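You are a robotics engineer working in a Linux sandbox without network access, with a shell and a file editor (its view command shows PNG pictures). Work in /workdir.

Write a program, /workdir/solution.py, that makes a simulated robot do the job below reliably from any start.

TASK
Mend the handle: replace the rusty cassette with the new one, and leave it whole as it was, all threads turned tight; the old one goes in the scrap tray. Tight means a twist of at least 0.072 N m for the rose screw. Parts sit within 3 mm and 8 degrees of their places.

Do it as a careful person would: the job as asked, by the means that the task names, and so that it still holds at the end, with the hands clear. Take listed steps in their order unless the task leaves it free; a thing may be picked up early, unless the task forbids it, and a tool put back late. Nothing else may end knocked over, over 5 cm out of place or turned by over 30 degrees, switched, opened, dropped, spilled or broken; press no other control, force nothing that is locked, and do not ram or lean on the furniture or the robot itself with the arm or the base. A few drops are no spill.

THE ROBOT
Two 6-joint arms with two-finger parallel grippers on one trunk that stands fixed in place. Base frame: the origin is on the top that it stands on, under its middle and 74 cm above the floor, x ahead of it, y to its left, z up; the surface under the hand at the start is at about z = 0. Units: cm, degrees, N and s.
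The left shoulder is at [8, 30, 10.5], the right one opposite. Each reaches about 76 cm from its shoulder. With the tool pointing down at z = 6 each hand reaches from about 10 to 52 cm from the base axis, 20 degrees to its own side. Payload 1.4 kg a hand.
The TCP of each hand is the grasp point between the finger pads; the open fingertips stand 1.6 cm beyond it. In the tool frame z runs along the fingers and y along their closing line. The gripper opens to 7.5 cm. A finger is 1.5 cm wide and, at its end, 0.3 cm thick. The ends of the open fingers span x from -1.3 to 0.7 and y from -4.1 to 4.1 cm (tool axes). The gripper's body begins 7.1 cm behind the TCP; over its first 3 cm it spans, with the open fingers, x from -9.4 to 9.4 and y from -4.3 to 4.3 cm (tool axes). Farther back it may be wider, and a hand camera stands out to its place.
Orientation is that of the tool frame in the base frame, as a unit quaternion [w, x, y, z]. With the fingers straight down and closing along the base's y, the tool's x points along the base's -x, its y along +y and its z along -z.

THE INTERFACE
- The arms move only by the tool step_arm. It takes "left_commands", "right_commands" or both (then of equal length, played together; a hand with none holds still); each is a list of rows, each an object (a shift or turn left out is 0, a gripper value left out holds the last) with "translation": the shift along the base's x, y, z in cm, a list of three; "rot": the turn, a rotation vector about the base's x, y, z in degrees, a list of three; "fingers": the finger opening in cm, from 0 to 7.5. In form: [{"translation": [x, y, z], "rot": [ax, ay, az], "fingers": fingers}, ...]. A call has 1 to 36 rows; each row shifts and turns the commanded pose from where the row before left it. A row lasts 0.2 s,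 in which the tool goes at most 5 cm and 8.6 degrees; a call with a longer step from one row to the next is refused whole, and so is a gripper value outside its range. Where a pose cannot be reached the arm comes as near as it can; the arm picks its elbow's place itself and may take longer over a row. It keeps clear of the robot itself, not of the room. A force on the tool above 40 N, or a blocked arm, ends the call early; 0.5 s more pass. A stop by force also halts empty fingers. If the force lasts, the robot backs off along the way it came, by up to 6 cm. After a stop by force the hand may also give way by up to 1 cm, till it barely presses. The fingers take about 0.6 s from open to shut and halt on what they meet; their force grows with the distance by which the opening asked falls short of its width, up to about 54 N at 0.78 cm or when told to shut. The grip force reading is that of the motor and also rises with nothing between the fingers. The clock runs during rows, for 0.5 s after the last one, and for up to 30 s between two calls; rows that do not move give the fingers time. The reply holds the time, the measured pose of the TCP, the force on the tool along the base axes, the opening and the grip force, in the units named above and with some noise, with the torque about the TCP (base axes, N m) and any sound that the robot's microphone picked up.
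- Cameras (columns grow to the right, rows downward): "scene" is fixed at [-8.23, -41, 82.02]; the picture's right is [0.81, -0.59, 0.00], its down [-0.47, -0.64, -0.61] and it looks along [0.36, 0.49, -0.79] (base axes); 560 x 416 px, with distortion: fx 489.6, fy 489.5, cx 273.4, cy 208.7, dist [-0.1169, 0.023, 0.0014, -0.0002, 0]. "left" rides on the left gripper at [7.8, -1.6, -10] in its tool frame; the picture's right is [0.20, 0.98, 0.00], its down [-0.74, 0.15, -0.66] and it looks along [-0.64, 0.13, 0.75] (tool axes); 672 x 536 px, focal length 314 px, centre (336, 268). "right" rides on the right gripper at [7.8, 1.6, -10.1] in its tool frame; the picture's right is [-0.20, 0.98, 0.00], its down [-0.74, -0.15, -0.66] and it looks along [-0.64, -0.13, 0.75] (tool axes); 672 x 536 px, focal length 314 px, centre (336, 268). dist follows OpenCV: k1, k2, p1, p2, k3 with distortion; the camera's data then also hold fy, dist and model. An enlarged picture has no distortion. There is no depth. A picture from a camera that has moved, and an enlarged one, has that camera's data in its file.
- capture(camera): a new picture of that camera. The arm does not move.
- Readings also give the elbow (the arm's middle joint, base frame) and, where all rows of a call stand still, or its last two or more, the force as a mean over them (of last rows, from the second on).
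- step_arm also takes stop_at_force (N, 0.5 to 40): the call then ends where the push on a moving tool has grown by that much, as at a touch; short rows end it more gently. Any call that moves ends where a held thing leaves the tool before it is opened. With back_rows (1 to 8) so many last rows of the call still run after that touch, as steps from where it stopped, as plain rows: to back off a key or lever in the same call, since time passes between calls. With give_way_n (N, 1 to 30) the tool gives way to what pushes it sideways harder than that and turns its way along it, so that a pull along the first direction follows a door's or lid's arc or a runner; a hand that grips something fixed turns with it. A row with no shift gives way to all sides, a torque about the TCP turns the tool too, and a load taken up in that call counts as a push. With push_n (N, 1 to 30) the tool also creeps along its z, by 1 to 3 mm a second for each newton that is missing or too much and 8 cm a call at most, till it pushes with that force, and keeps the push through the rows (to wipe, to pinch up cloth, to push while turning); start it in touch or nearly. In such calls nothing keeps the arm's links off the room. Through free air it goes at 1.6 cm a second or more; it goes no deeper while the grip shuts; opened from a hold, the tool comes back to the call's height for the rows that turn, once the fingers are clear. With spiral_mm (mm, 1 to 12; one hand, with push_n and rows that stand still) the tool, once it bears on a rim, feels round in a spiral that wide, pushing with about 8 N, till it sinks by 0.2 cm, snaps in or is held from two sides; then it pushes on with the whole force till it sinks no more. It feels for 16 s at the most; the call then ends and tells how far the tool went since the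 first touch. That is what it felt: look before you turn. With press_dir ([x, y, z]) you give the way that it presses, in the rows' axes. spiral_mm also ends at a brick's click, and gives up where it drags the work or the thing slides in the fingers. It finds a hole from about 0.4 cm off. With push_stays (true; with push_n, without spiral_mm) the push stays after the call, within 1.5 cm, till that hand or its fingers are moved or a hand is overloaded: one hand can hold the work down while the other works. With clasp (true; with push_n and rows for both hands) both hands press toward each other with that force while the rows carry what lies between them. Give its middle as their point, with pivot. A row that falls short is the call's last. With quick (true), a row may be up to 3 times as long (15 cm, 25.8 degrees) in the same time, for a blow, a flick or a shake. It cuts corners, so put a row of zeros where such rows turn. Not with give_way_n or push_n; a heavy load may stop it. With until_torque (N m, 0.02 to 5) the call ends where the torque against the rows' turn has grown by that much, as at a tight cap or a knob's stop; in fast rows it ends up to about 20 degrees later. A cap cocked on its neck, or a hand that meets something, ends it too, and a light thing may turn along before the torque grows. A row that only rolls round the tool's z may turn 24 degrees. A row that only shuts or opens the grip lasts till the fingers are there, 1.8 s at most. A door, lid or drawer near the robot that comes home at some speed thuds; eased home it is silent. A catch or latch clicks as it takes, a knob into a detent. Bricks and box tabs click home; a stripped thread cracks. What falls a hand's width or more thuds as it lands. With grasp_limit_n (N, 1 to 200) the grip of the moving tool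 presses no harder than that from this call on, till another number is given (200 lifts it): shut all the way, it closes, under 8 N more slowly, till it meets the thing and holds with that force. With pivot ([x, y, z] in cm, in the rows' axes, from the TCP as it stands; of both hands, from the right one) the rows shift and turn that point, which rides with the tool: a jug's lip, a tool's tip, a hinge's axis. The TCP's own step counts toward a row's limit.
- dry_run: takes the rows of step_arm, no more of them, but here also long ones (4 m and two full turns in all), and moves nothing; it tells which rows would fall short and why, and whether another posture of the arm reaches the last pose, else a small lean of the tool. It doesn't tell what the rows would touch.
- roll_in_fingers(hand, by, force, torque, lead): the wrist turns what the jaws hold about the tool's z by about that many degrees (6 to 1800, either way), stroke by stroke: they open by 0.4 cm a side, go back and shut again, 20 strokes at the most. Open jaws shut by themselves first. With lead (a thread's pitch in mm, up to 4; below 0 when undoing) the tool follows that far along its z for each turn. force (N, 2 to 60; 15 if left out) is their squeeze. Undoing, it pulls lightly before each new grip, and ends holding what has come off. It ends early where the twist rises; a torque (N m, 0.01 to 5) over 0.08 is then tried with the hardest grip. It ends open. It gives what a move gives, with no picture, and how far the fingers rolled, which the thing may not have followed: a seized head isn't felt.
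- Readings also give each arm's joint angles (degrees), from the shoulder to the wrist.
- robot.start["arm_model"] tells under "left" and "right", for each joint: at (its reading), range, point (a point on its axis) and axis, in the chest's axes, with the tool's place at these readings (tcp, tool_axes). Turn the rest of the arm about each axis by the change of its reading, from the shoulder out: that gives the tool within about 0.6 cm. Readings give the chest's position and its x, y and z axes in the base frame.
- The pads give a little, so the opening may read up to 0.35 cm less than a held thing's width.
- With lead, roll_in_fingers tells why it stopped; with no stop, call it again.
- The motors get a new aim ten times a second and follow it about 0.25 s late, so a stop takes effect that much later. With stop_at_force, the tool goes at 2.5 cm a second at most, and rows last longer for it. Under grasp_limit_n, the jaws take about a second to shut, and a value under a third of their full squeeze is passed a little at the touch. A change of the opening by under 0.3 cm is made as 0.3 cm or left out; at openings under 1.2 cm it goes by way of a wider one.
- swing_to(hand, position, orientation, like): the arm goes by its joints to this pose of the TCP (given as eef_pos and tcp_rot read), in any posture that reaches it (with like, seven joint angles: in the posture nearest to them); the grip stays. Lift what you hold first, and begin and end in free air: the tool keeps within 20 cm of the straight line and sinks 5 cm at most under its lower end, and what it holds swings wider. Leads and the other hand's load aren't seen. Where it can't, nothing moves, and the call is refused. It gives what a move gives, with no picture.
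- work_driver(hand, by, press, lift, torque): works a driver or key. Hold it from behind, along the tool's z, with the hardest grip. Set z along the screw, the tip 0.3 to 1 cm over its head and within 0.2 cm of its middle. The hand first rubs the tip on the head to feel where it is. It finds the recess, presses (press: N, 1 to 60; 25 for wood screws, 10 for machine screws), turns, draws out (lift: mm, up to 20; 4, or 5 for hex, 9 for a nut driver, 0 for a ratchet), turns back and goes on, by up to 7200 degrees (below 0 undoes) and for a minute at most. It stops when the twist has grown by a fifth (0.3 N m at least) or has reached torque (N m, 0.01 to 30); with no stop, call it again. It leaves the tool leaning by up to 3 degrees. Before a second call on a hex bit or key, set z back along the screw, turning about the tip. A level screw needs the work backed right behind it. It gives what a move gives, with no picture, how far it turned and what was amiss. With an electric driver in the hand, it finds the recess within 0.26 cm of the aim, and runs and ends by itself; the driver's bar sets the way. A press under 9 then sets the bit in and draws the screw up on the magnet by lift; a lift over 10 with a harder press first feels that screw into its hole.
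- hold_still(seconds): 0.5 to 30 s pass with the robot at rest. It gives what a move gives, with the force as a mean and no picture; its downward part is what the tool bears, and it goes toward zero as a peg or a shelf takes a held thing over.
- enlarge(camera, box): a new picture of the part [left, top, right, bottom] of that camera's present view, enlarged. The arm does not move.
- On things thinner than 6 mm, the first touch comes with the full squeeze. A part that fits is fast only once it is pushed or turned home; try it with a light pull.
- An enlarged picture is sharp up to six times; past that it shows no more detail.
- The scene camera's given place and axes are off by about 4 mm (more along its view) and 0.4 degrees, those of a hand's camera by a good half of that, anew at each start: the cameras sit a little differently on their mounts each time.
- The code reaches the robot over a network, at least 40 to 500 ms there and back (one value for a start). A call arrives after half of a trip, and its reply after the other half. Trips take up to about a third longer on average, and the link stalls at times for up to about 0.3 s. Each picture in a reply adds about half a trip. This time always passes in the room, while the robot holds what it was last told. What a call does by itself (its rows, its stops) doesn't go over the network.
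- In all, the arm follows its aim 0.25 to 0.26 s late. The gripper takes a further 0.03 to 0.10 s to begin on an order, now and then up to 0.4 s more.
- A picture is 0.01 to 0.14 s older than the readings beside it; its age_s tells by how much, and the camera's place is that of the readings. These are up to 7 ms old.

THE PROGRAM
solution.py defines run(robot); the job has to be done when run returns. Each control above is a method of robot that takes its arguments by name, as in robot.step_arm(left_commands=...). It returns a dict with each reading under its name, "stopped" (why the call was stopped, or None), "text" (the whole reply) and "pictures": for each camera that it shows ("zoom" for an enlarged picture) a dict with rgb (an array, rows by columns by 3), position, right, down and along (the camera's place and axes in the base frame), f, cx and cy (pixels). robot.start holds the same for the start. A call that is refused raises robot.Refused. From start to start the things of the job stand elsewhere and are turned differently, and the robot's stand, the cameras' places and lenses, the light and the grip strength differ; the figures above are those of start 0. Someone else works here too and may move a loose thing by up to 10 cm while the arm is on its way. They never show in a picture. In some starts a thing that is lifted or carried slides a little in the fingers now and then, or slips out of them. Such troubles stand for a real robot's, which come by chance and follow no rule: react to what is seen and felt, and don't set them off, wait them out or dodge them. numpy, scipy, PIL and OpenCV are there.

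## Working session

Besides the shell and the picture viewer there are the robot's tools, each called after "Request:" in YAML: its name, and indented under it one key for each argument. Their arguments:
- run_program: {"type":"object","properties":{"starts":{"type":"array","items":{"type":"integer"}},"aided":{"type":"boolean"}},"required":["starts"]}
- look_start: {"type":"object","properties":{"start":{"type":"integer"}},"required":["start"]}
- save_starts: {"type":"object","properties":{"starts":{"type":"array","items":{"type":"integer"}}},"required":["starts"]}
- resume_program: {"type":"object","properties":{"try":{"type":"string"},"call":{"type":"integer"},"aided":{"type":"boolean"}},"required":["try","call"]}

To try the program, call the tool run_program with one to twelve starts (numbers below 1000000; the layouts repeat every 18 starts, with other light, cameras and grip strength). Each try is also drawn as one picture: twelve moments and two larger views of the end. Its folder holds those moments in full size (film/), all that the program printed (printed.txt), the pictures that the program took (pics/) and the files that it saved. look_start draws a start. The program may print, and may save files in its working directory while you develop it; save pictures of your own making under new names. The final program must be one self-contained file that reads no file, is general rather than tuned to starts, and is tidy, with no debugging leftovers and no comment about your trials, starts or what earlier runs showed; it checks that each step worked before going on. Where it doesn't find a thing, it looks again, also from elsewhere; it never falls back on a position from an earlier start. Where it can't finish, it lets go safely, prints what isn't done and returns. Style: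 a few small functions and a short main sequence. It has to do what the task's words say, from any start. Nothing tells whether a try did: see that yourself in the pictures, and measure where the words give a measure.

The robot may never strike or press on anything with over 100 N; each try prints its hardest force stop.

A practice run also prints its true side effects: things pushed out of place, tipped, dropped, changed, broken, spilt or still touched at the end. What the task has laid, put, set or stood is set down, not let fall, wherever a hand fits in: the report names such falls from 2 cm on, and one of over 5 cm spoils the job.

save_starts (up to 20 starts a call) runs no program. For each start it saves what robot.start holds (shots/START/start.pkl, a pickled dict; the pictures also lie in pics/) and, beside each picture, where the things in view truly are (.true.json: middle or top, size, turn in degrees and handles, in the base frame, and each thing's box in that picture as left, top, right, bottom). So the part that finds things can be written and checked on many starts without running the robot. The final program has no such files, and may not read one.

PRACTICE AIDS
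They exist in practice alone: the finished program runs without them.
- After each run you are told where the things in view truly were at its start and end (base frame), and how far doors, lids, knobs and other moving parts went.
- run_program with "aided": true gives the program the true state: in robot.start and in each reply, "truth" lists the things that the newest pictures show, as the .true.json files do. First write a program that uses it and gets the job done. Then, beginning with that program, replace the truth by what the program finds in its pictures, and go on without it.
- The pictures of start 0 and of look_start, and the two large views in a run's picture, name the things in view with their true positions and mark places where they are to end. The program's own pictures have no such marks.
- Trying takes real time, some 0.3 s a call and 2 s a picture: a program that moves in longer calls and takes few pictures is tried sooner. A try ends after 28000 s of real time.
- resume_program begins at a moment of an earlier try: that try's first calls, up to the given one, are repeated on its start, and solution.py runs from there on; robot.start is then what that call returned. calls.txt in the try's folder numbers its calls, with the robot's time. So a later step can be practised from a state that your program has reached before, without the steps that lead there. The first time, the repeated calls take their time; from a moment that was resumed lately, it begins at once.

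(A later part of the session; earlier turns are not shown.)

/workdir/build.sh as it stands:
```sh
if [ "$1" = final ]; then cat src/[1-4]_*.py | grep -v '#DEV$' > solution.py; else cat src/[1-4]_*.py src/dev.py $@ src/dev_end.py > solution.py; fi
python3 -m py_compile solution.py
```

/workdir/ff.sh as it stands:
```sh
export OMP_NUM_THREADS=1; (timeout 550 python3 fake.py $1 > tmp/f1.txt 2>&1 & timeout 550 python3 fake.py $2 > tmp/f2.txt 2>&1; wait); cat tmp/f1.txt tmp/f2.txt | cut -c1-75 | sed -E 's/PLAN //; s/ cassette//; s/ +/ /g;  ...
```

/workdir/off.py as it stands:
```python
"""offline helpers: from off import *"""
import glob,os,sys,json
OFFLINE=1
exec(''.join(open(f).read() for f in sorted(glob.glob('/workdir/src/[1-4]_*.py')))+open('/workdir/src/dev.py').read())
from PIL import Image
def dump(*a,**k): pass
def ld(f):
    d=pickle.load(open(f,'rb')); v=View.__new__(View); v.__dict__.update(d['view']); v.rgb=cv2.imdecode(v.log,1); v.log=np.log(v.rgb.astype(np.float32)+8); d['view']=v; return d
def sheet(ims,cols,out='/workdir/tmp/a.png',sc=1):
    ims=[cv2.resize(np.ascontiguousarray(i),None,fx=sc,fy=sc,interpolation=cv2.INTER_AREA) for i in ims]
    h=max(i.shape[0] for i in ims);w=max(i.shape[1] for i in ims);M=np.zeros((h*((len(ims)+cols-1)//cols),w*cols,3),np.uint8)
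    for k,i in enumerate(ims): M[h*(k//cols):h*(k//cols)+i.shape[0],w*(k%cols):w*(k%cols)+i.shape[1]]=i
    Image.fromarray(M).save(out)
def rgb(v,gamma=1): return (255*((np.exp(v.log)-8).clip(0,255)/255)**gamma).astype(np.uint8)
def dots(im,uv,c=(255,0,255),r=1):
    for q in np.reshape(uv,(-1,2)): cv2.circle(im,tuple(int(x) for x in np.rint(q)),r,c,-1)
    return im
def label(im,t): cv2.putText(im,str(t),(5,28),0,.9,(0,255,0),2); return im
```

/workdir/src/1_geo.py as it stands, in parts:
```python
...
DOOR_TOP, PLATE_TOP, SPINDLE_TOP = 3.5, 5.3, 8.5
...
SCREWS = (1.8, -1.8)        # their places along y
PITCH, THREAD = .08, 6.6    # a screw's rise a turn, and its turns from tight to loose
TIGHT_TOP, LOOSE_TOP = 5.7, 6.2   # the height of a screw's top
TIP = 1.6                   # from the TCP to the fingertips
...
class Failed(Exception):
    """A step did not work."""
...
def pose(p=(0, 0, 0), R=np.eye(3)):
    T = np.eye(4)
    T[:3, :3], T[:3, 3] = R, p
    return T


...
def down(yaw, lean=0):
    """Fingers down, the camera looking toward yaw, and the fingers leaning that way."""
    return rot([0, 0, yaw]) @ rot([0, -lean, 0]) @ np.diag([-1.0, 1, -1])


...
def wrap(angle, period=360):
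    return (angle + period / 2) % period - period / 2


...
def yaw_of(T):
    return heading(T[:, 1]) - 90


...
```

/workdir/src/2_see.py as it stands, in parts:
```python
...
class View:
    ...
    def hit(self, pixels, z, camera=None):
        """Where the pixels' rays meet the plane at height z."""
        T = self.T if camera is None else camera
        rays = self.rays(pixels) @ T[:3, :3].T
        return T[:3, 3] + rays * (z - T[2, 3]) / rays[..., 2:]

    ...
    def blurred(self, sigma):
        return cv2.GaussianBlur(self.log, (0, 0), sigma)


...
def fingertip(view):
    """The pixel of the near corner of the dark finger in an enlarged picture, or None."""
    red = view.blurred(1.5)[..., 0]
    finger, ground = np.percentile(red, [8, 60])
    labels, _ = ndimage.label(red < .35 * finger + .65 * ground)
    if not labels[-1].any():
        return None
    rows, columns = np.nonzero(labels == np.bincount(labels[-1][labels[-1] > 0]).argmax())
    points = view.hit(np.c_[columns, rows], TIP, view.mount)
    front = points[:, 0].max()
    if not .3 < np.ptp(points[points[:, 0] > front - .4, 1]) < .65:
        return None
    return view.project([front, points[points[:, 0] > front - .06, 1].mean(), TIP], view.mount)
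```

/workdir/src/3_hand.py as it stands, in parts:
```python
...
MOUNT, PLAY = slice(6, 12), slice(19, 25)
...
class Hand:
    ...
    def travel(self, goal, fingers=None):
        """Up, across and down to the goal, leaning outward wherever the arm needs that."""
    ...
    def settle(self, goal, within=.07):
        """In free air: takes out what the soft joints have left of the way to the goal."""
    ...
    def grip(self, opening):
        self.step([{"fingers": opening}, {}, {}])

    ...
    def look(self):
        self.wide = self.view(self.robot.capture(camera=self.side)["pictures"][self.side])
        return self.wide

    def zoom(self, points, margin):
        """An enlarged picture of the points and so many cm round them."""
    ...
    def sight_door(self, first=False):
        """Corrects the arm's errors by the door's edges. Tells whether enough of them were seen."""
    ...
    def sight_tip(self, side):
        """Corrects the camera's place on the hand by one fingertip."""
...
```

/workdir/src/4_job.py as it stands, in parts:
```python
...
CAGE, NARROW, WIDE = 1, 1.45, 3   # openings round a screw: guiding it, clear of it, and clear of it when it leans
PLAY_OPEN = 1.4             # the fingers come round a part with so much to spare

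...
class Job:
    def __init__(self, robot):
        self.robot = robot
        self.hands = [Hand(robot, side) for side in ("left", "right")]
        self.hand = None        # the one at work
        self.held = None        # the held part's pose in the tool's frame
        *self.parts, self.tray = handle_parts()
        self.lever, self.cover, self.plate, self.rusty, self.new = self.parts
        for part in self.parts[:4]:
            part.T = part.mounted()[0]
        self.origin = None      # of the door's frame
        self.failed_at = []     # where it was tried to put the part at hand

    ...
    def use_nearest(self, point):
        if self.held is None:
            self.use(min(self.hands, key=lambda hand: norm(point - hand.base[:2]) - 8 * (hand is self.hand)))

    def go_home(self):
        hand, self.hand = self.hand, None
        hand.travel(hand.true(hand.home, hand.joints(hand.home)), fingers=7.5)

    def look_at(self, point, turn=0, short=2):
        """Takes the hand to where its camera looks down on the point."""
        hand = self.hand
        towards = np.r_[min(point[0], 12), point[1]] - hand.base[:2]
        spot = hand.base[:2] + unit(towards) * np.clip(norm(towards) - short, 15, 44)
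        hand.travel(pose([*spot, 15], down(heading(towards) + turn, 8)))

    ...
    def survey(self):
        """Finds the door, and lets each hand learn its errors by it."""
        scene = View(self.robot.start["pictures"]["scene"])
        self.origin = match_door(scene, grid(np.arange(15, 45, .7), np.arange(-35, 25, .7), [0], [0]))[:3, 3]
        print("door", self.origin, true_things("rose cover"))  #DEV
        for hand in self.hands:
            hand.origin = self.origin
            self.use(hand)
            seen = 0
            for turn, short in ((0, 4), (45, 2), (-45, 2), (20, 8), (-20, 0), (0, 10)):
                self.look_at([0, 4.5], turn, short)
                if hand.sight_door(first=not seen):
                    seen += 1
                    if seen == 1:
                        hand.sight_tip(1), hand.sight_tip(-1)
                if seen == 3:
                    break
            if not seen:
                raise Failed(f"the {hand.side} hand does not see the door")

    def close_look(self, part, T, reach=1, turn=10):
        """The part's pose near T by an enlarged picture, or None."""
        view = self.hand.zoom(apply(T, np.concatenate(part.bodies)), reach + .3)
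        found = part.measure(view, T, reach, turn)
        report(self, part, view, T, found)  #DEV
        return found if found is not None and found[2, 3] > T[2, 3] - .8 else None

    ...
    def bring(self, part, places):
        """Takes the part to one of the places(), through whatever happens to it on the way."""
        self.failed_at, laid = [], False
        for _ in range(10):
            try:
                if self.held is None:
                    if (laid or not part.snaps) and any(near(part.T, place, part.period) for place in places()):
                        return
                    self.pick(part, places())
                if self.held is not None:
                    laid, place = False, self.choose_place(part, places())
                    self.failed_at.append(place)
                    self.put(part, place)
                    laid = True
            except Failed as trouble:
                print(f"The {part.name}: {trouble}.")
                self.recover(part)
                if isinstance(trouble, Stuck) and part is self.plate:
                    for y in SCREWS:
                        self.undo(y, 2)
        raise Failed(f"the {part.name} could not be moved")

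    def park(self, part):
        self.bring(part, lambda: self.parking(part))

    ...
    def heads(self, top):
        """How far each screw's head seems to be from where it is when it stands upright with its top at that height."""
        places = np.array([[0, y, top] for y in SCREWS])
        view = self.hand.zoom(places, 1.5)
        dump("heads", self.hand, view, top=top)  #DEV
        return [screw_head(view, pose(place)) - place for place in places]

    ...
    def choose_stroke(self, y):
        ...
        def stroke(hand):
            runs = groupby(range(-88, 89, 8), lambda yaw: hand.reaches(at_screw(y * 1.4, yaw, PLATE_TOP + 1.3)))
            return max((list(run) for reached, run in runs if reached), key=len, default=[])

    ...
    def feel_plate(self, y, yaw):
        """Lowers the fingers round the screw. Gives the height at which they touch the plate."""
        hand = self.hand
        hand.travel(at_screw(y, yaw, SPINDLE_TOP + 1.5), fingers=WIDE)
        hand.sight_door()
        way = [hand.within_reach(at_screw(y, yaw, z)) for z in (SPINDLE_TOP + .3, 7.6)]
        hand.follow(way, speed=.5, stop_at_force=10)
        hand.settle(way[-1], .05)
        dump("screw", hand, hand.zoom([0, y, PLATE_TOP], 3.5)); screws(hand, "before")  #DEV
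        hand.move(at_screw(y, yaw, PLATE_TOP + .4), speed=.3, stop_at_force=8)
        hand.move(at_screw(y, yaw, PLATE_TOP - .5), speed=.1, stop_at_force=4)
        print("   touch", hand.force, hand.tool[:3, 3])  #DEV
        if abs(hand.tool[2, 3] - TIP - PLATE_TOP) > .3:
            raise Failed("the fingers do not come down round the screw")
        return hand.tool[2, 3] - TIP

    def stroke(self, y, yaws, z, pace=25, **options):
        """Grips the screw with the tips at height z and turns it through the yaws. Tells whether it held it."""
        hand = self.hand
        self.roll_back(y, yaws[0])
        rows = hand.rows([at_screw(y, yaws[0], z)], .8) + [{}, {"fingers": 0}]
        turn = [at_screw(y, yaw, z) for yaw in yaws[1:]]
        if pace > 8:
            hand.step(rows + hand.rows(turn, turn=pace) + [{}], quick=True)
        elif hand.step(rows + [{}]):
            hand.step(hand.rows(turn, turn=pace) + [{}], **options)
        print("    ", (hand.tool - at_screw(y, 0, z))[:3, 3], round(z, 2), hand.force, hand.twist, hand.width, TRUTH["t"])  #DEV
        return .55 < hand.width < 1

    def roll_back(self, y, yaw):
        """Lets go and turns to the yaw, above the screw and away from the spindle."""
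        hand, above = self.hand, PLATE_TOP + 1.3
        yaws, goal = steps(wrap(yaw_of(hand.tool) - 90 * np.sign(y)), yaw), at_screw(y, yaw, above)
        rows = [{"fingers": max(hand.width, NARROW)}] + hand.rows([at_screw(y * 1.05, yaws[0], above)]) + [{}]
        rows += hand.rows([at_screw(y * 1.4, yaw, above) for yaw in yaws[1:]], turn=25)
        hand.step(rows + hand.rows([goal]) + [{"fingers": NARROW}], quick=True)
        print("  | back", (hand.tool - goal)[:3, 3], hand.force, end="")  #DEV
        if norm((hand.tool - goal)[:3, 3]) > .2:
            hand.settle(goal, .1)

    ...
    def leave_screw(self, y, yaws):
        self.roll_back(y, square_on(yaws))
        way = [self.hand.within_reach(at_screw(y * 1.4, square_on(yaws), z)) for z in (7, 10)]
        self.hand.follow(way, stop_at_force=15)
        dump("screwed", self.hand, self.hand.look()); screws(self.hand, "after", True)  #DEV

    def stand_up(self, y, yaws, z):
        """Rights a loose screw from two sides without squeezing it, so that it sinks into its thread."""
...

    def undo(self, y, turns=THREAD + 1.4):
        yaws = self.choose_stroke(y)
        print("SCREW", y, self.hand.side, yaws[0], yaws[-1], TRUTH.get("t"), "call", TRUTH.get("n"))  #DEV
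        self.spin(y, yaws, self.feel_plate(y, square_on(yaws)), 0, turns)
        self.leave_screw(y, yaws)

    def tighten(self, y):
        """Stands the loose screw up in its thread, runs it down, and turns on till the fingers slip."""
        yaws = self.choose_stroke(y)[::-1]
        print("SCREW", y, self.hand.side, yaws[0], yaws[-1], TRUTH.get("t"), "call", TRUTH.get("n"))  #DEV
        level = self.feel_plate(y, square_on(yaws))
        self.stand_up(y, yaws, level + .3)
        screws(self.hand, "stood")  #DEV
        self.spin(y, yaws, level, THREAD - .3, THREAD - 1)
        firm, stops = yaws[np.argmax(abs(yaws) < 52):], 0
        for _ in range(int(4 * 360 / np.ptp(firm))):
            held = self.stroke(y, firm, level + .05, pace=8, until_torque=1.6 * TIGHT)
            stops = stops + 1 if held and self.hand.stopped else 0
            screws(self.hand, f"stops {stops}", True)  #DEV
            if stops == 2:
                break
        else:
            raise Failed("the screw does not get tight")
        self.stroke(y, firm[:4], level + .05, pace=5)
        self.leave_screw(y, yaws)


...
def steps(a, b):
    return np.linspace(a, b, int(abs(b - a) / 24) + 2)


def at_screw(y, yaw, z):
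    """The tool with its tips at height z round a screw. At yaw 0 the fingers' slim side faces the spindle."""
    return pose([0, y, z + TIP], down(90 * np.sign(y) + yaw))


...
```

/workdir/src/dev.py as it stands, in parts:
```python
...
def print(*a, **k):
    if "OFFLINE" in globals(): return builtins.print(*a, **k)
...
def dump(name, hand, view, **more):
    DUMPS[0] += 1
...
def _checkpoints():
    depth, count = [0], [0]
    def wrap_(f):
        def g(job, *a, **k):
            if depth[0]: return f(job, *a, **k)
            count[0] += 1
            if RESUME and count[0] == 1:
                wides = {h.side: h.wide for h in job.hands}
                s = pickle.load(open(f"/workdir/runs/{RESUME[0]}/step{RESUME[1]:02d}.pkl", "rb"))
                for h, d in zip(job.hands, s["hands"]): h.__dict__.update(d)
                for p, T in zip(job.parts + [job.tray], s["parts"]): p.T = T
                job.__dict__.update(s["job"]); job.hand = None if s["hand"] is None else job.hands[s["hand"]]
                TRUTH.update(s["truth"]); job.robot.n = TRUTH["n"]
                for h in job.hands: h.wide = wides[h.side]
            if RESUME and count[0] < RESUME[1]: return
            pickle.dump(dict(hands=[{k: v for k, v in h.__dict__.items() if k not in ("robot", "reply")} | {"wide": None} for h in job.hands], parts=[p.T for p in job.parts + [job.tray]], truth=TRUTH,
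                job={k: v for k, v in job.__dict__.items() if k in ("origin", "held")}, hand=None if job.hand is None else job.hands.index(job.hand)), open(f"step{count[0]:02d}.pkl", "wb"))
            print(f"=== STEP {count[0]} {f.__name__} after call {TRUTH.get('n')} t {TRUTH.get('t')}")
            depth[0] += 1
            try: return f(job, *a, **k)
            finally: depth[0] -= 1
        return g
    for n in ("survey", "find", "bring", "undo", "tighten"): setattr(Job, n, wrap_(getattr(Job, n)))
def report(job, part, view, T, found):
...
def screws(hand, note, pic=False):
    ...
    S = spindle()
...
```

View /workdir/tmp/a.png

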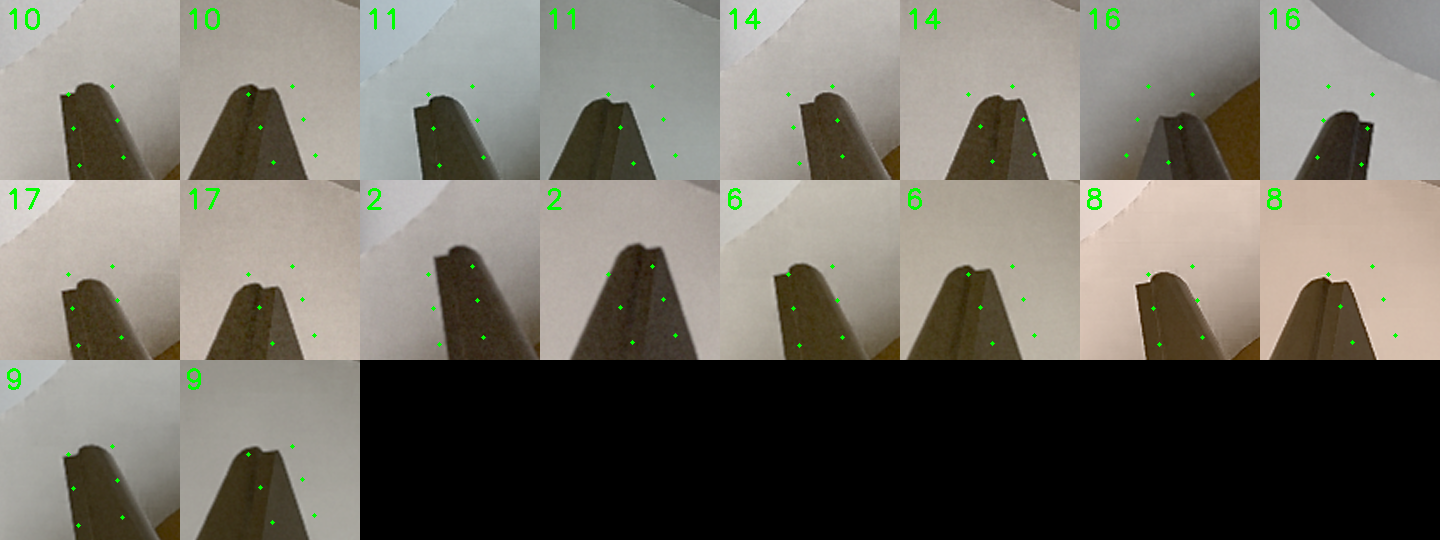

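```bash
cd /workdir; cat > t.py <<'E'
from off import *
ims=[]
for r in ['runs/028_start11','runs/028_start2','runs/028_start16','runs/028_start9']:
    for f in sorted(glob.glob(r+'/d*_tip.pkl')):
        d=ld(f); v=d['view']; im=rgb(v,.7)
        red = v.blurred(1.5)[..., 0]
        finger, ground = np.percentile(red, [8, 60])
        labels, _ = ndimage.label(red < .35 * finger + .65 * ground)
        m=labels == np.bincount(labels[-1][labels[-1] > 0]).argmax()
        im[m&~ndimage.binary_erosion(m,iterations=2)]=(255,0,255)
        rows,columns=np.nonzero(m)
        points = v.hit(np.c_[columns, rows], TIP, v.mount); front = points[:, 0].max()
        ims.append(label(im,f"{r[14:]} {front:.2f} {np.ptp(points[points[:, 0] > front - .4, 1]):.2f}"))
sheet(ims,4,sc=.45)
E
python3 t.py
```

```text
(no output)
```

View /workdir/tmp/a.png

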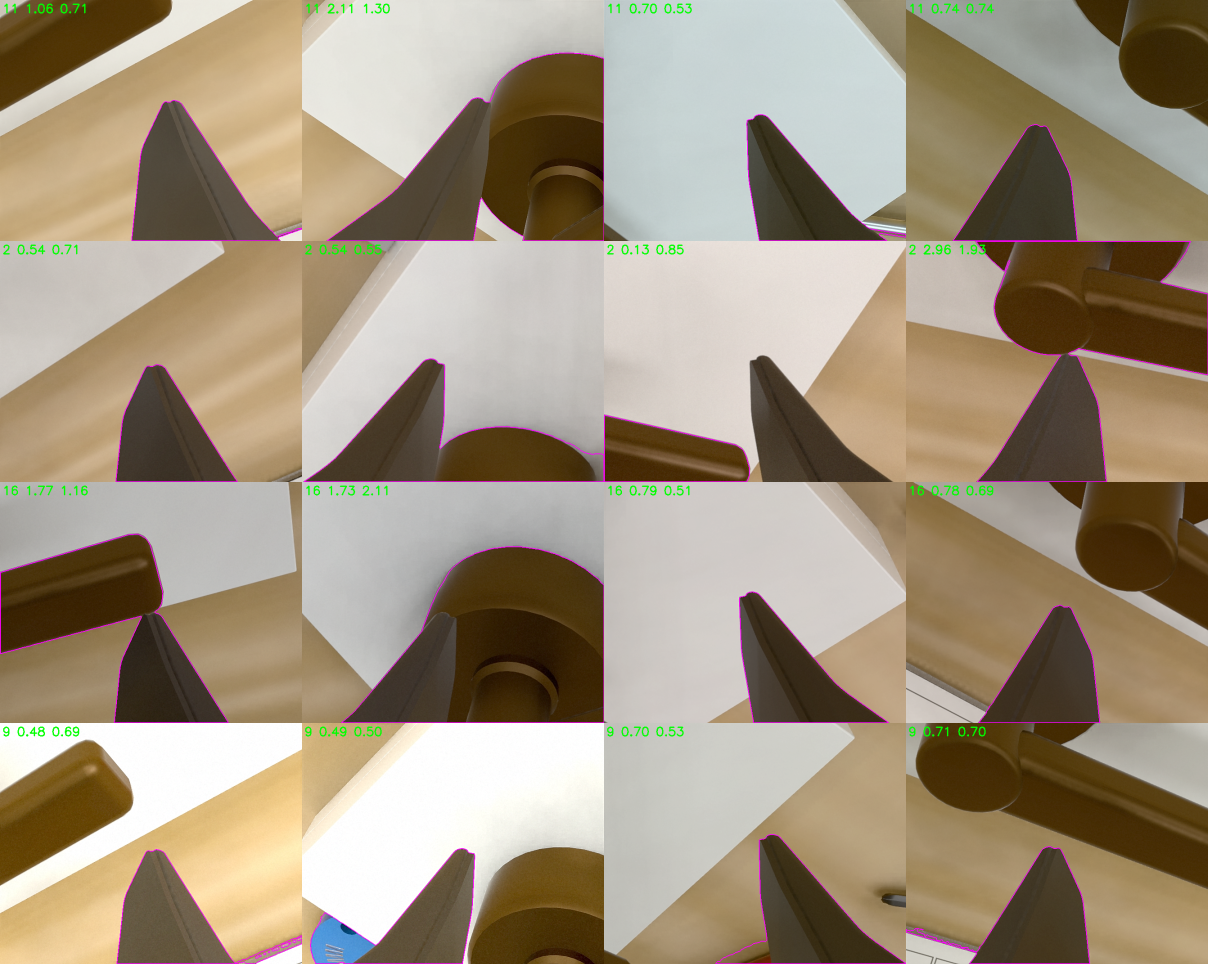

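```bash
cd /workdir; python3 - <<'E'
def rep(a,b):
    global s
    assert s.count(a)>=1,a
    s=s.replace(a,b)
def block(a,b,new):
    global s
    i=s.index(a); j=s.index(b,i); s=s[:i]+new+s[j:]
s=open('src/2_see.py').read()
rep("1]) < .65:","1]) < .85:")
open('src/2_see.py','w').write(s)
s=open('src/4_job.py').read()
block('''            seen = 0
''','''    def close_look''','''            seen, tips = 0, [side for side in (1, -1) if not hand.sight_tip(side)]
            for turn, short in ((0, 4), (45, 2), (-45, 2), (20, 8), (-20, 0), (0, 10)):
                self.look_at([0, 4.5], turn, short)
                seen += hand.sight_door(first=not seen)
                tips = [side for side in tips if not hand.sight_tip(side)]
                if seen >= 3 and not tips:
                    break
            print("   tips left", tips, hand.error[MOUNT])  #DEV
            if not seen:
                raise Failed(f"the {hand.side} hand does not see the door")

''')
rep('''        self.roll_back(y, yaws[0])
        rows = hand.rows([at_screw(y, yaws[0], z)], .8)''','''        self.roll_back(y, yaws[0])
        if self.sighted != yaws[0]:
            hand.sight_door()
            hand.settle(at_screw(y, yaws[0], ABOVE_SCREW))
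        rows = hand.rows([at_screw(y, yaws[0], z)], .8)''')
rep('''        return .55 < hand.width < 1
''','''        self.sighted = yaws[0] if .55 < hand.width < 1 else None
        return self.sighted is not None
''')
rep('''        hand, above = self.hand, PLATE_TOP + 1.3
        yaws, goal = steps(wrap(yaw_of(hand.tool) - 90 * np.sign(y)), yaw), at_screw(y, yaw, above)
        rows = [{"fingers": max(hand.width, NARROW)}] + hand.rows([at_screw(y * 1.05, yaws[0], above)]) + [{}]
        rows += hand.rows([at_screw(y * 1.4, yaw, above) for yaw in yaws[1:]], turn=25)''','''        hand = self.hand
        yaws, goal = steps(wrap(yaw_of(hand.tool) - 90 * np.sign(y)), yaw), at_screw(y, yaw, ABOVE_SCREW)
        rows = [{"fingers": max(hand.width, NARROW)}] + hand.rows([at_screw(y * 1.05, yaws[0], ABOVE_SCREW)]) + [{}]
        rows += hand.rows([at_screw(y * 1.4, yaw, ABOVE_SCREW) for yaw in yaws[1:]], turn=25)''')
rep("at_screw(y * 1.4, yaw, PLATE_TOP + 1.3)","at_screw(y * 1.4, yaw, ABOVE_SCREW)")
rep('''        if norm((hand.tool - goal)[:3, 3]) > .2:
            hand.settle(goal, .1)''','''        if norm((hand.tool - goal)[:3, 3]) > .2 or abs((inv(goal) @ hand.tool)[1, 3]) > .12:
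            hand.settle(goal, .1)''')
rep('''PLAY_OPEN = 1.4 ''','''ABOVE_SCREW = PLATE_TOP + 1.3   # the fingertips' height between two strokes
PLAY_OPEN = 1.4 ''')
rep('''        self.failed_at = [] ''','''        self.sighted = None     # the yaw at a screw for which the hand's errors are known
        self.failed_at = [] ''')
rep('''        hand = self.hand
        hand.travel(at_screw(y, yaw, SPINDLE_TOP + 1.5), fingers=WIDE)''','''        hand, self.sighted = self.hand, None
        hand.travel(at_screw(y, yaw, SPINDLE_TOP + 1.5), fingers=WIDE)''')
rep('''        dump("screw", hand, hand.zoom([0, y, PLATE_TOP], 3.5)); screws(hand, "before")  #DEV
''','')
rep('''        dump("screwed", self.hand, self.hand.look()); screws(self.hand, "after", True)  #DEV
''','')
rep('''    def undo(self, y, turns=THREAD + 1.4):
''','''    def stands(self, top):
        """For each screw, whether it is seen upright in its hole with its top at that height."""
        self.use_nearest(np.zeros(2))
        self.hand.travel(pose([-2, 0, 13], down(0)))
        self.hand.sight_door()
        offsets = self.heads(top)
        print("HEADS", top, offsets); screws(self.hand, "truly", True)  #DEV
        return {y: norm(offset) < .12 for y, offset in zip(SCREWS, offsets)}

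    def undo(self, y, turns=THREAD + 1.4):
''')
rep('''    def tighten(self, y):''','''    def tighten(self, y, upright):''')
rep('''        self.stand_up(y, yaws, level + .3)
        screws(self.hand, "stood")  #DEV
''','''        if not upright:
            self.stand_up(y, yaws, level + .3)
            screws(self.hand, "stood")  #DEV
''')
rep('''            screws(self.hand, f"stops {stops}", True)  #DEV
''','')
rep('''    for y in SCREWS:
        job.tighten(y)
''','''    for y, upright in job.stands(LOOSE_TOP).items():
        job.tighten(y, upright)
    job.stands(TIGHT_TOP)
''')
open('src/4_job.py','w').write(s)
E
cat > x2.py <<'E'
_m = Job.mount
def mount(job, part):
    _m(job, part)
    if part is job.plate:
        for k in range(3):
            if not all(job.stands(LOOSE_TOP).values()): break
            job.park(part); _m(job, part)
Job.mount = mount
E
sed -i 's/("survey", "find", "bring", "undo", "tighten")/("survey", "find", "bring", "undo", "tighten", "stands")/' src/dev.py
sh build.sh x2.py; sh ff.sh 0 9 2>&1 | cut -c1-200
```

```text
== 0 sim 186 cpu 2 bad 0
lever right 90 | to [-5 -7] 0 90|cover right 45 | to [-4 7] 30 75|plate right 45 | to [ 6 -5] -45 0|rusty left -75 lean 14| to [10 28] 44 -31|new right -5 | to [0 0] -180 45|plate right 0 | to [0 0] 0
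== 9 sim 188 cpu 3 bad 0
lever right 90 | to [ 5 -7] 0 90|cover right 45 | to [-4 7] 0 45|plate right 45 lean 14| to [-6 14] -45 0|rusty left -45 lean 14| to [ 8 27] 34 -11|new right -83 | to [0 0] 0 30|plate right 0 lean 14|
```

```bash
cd /workdir; python3 - <<'E'
s=open('src/4_job.py').read()
s=s.replace('''            seen, tips = 0, [side''','''            hand.grip(7.5)
            seen, tips = 0, [side''')
open('src/4_job.py','w').write(s)
E
sh build.sh x2.py
```

```text
(no output)
```

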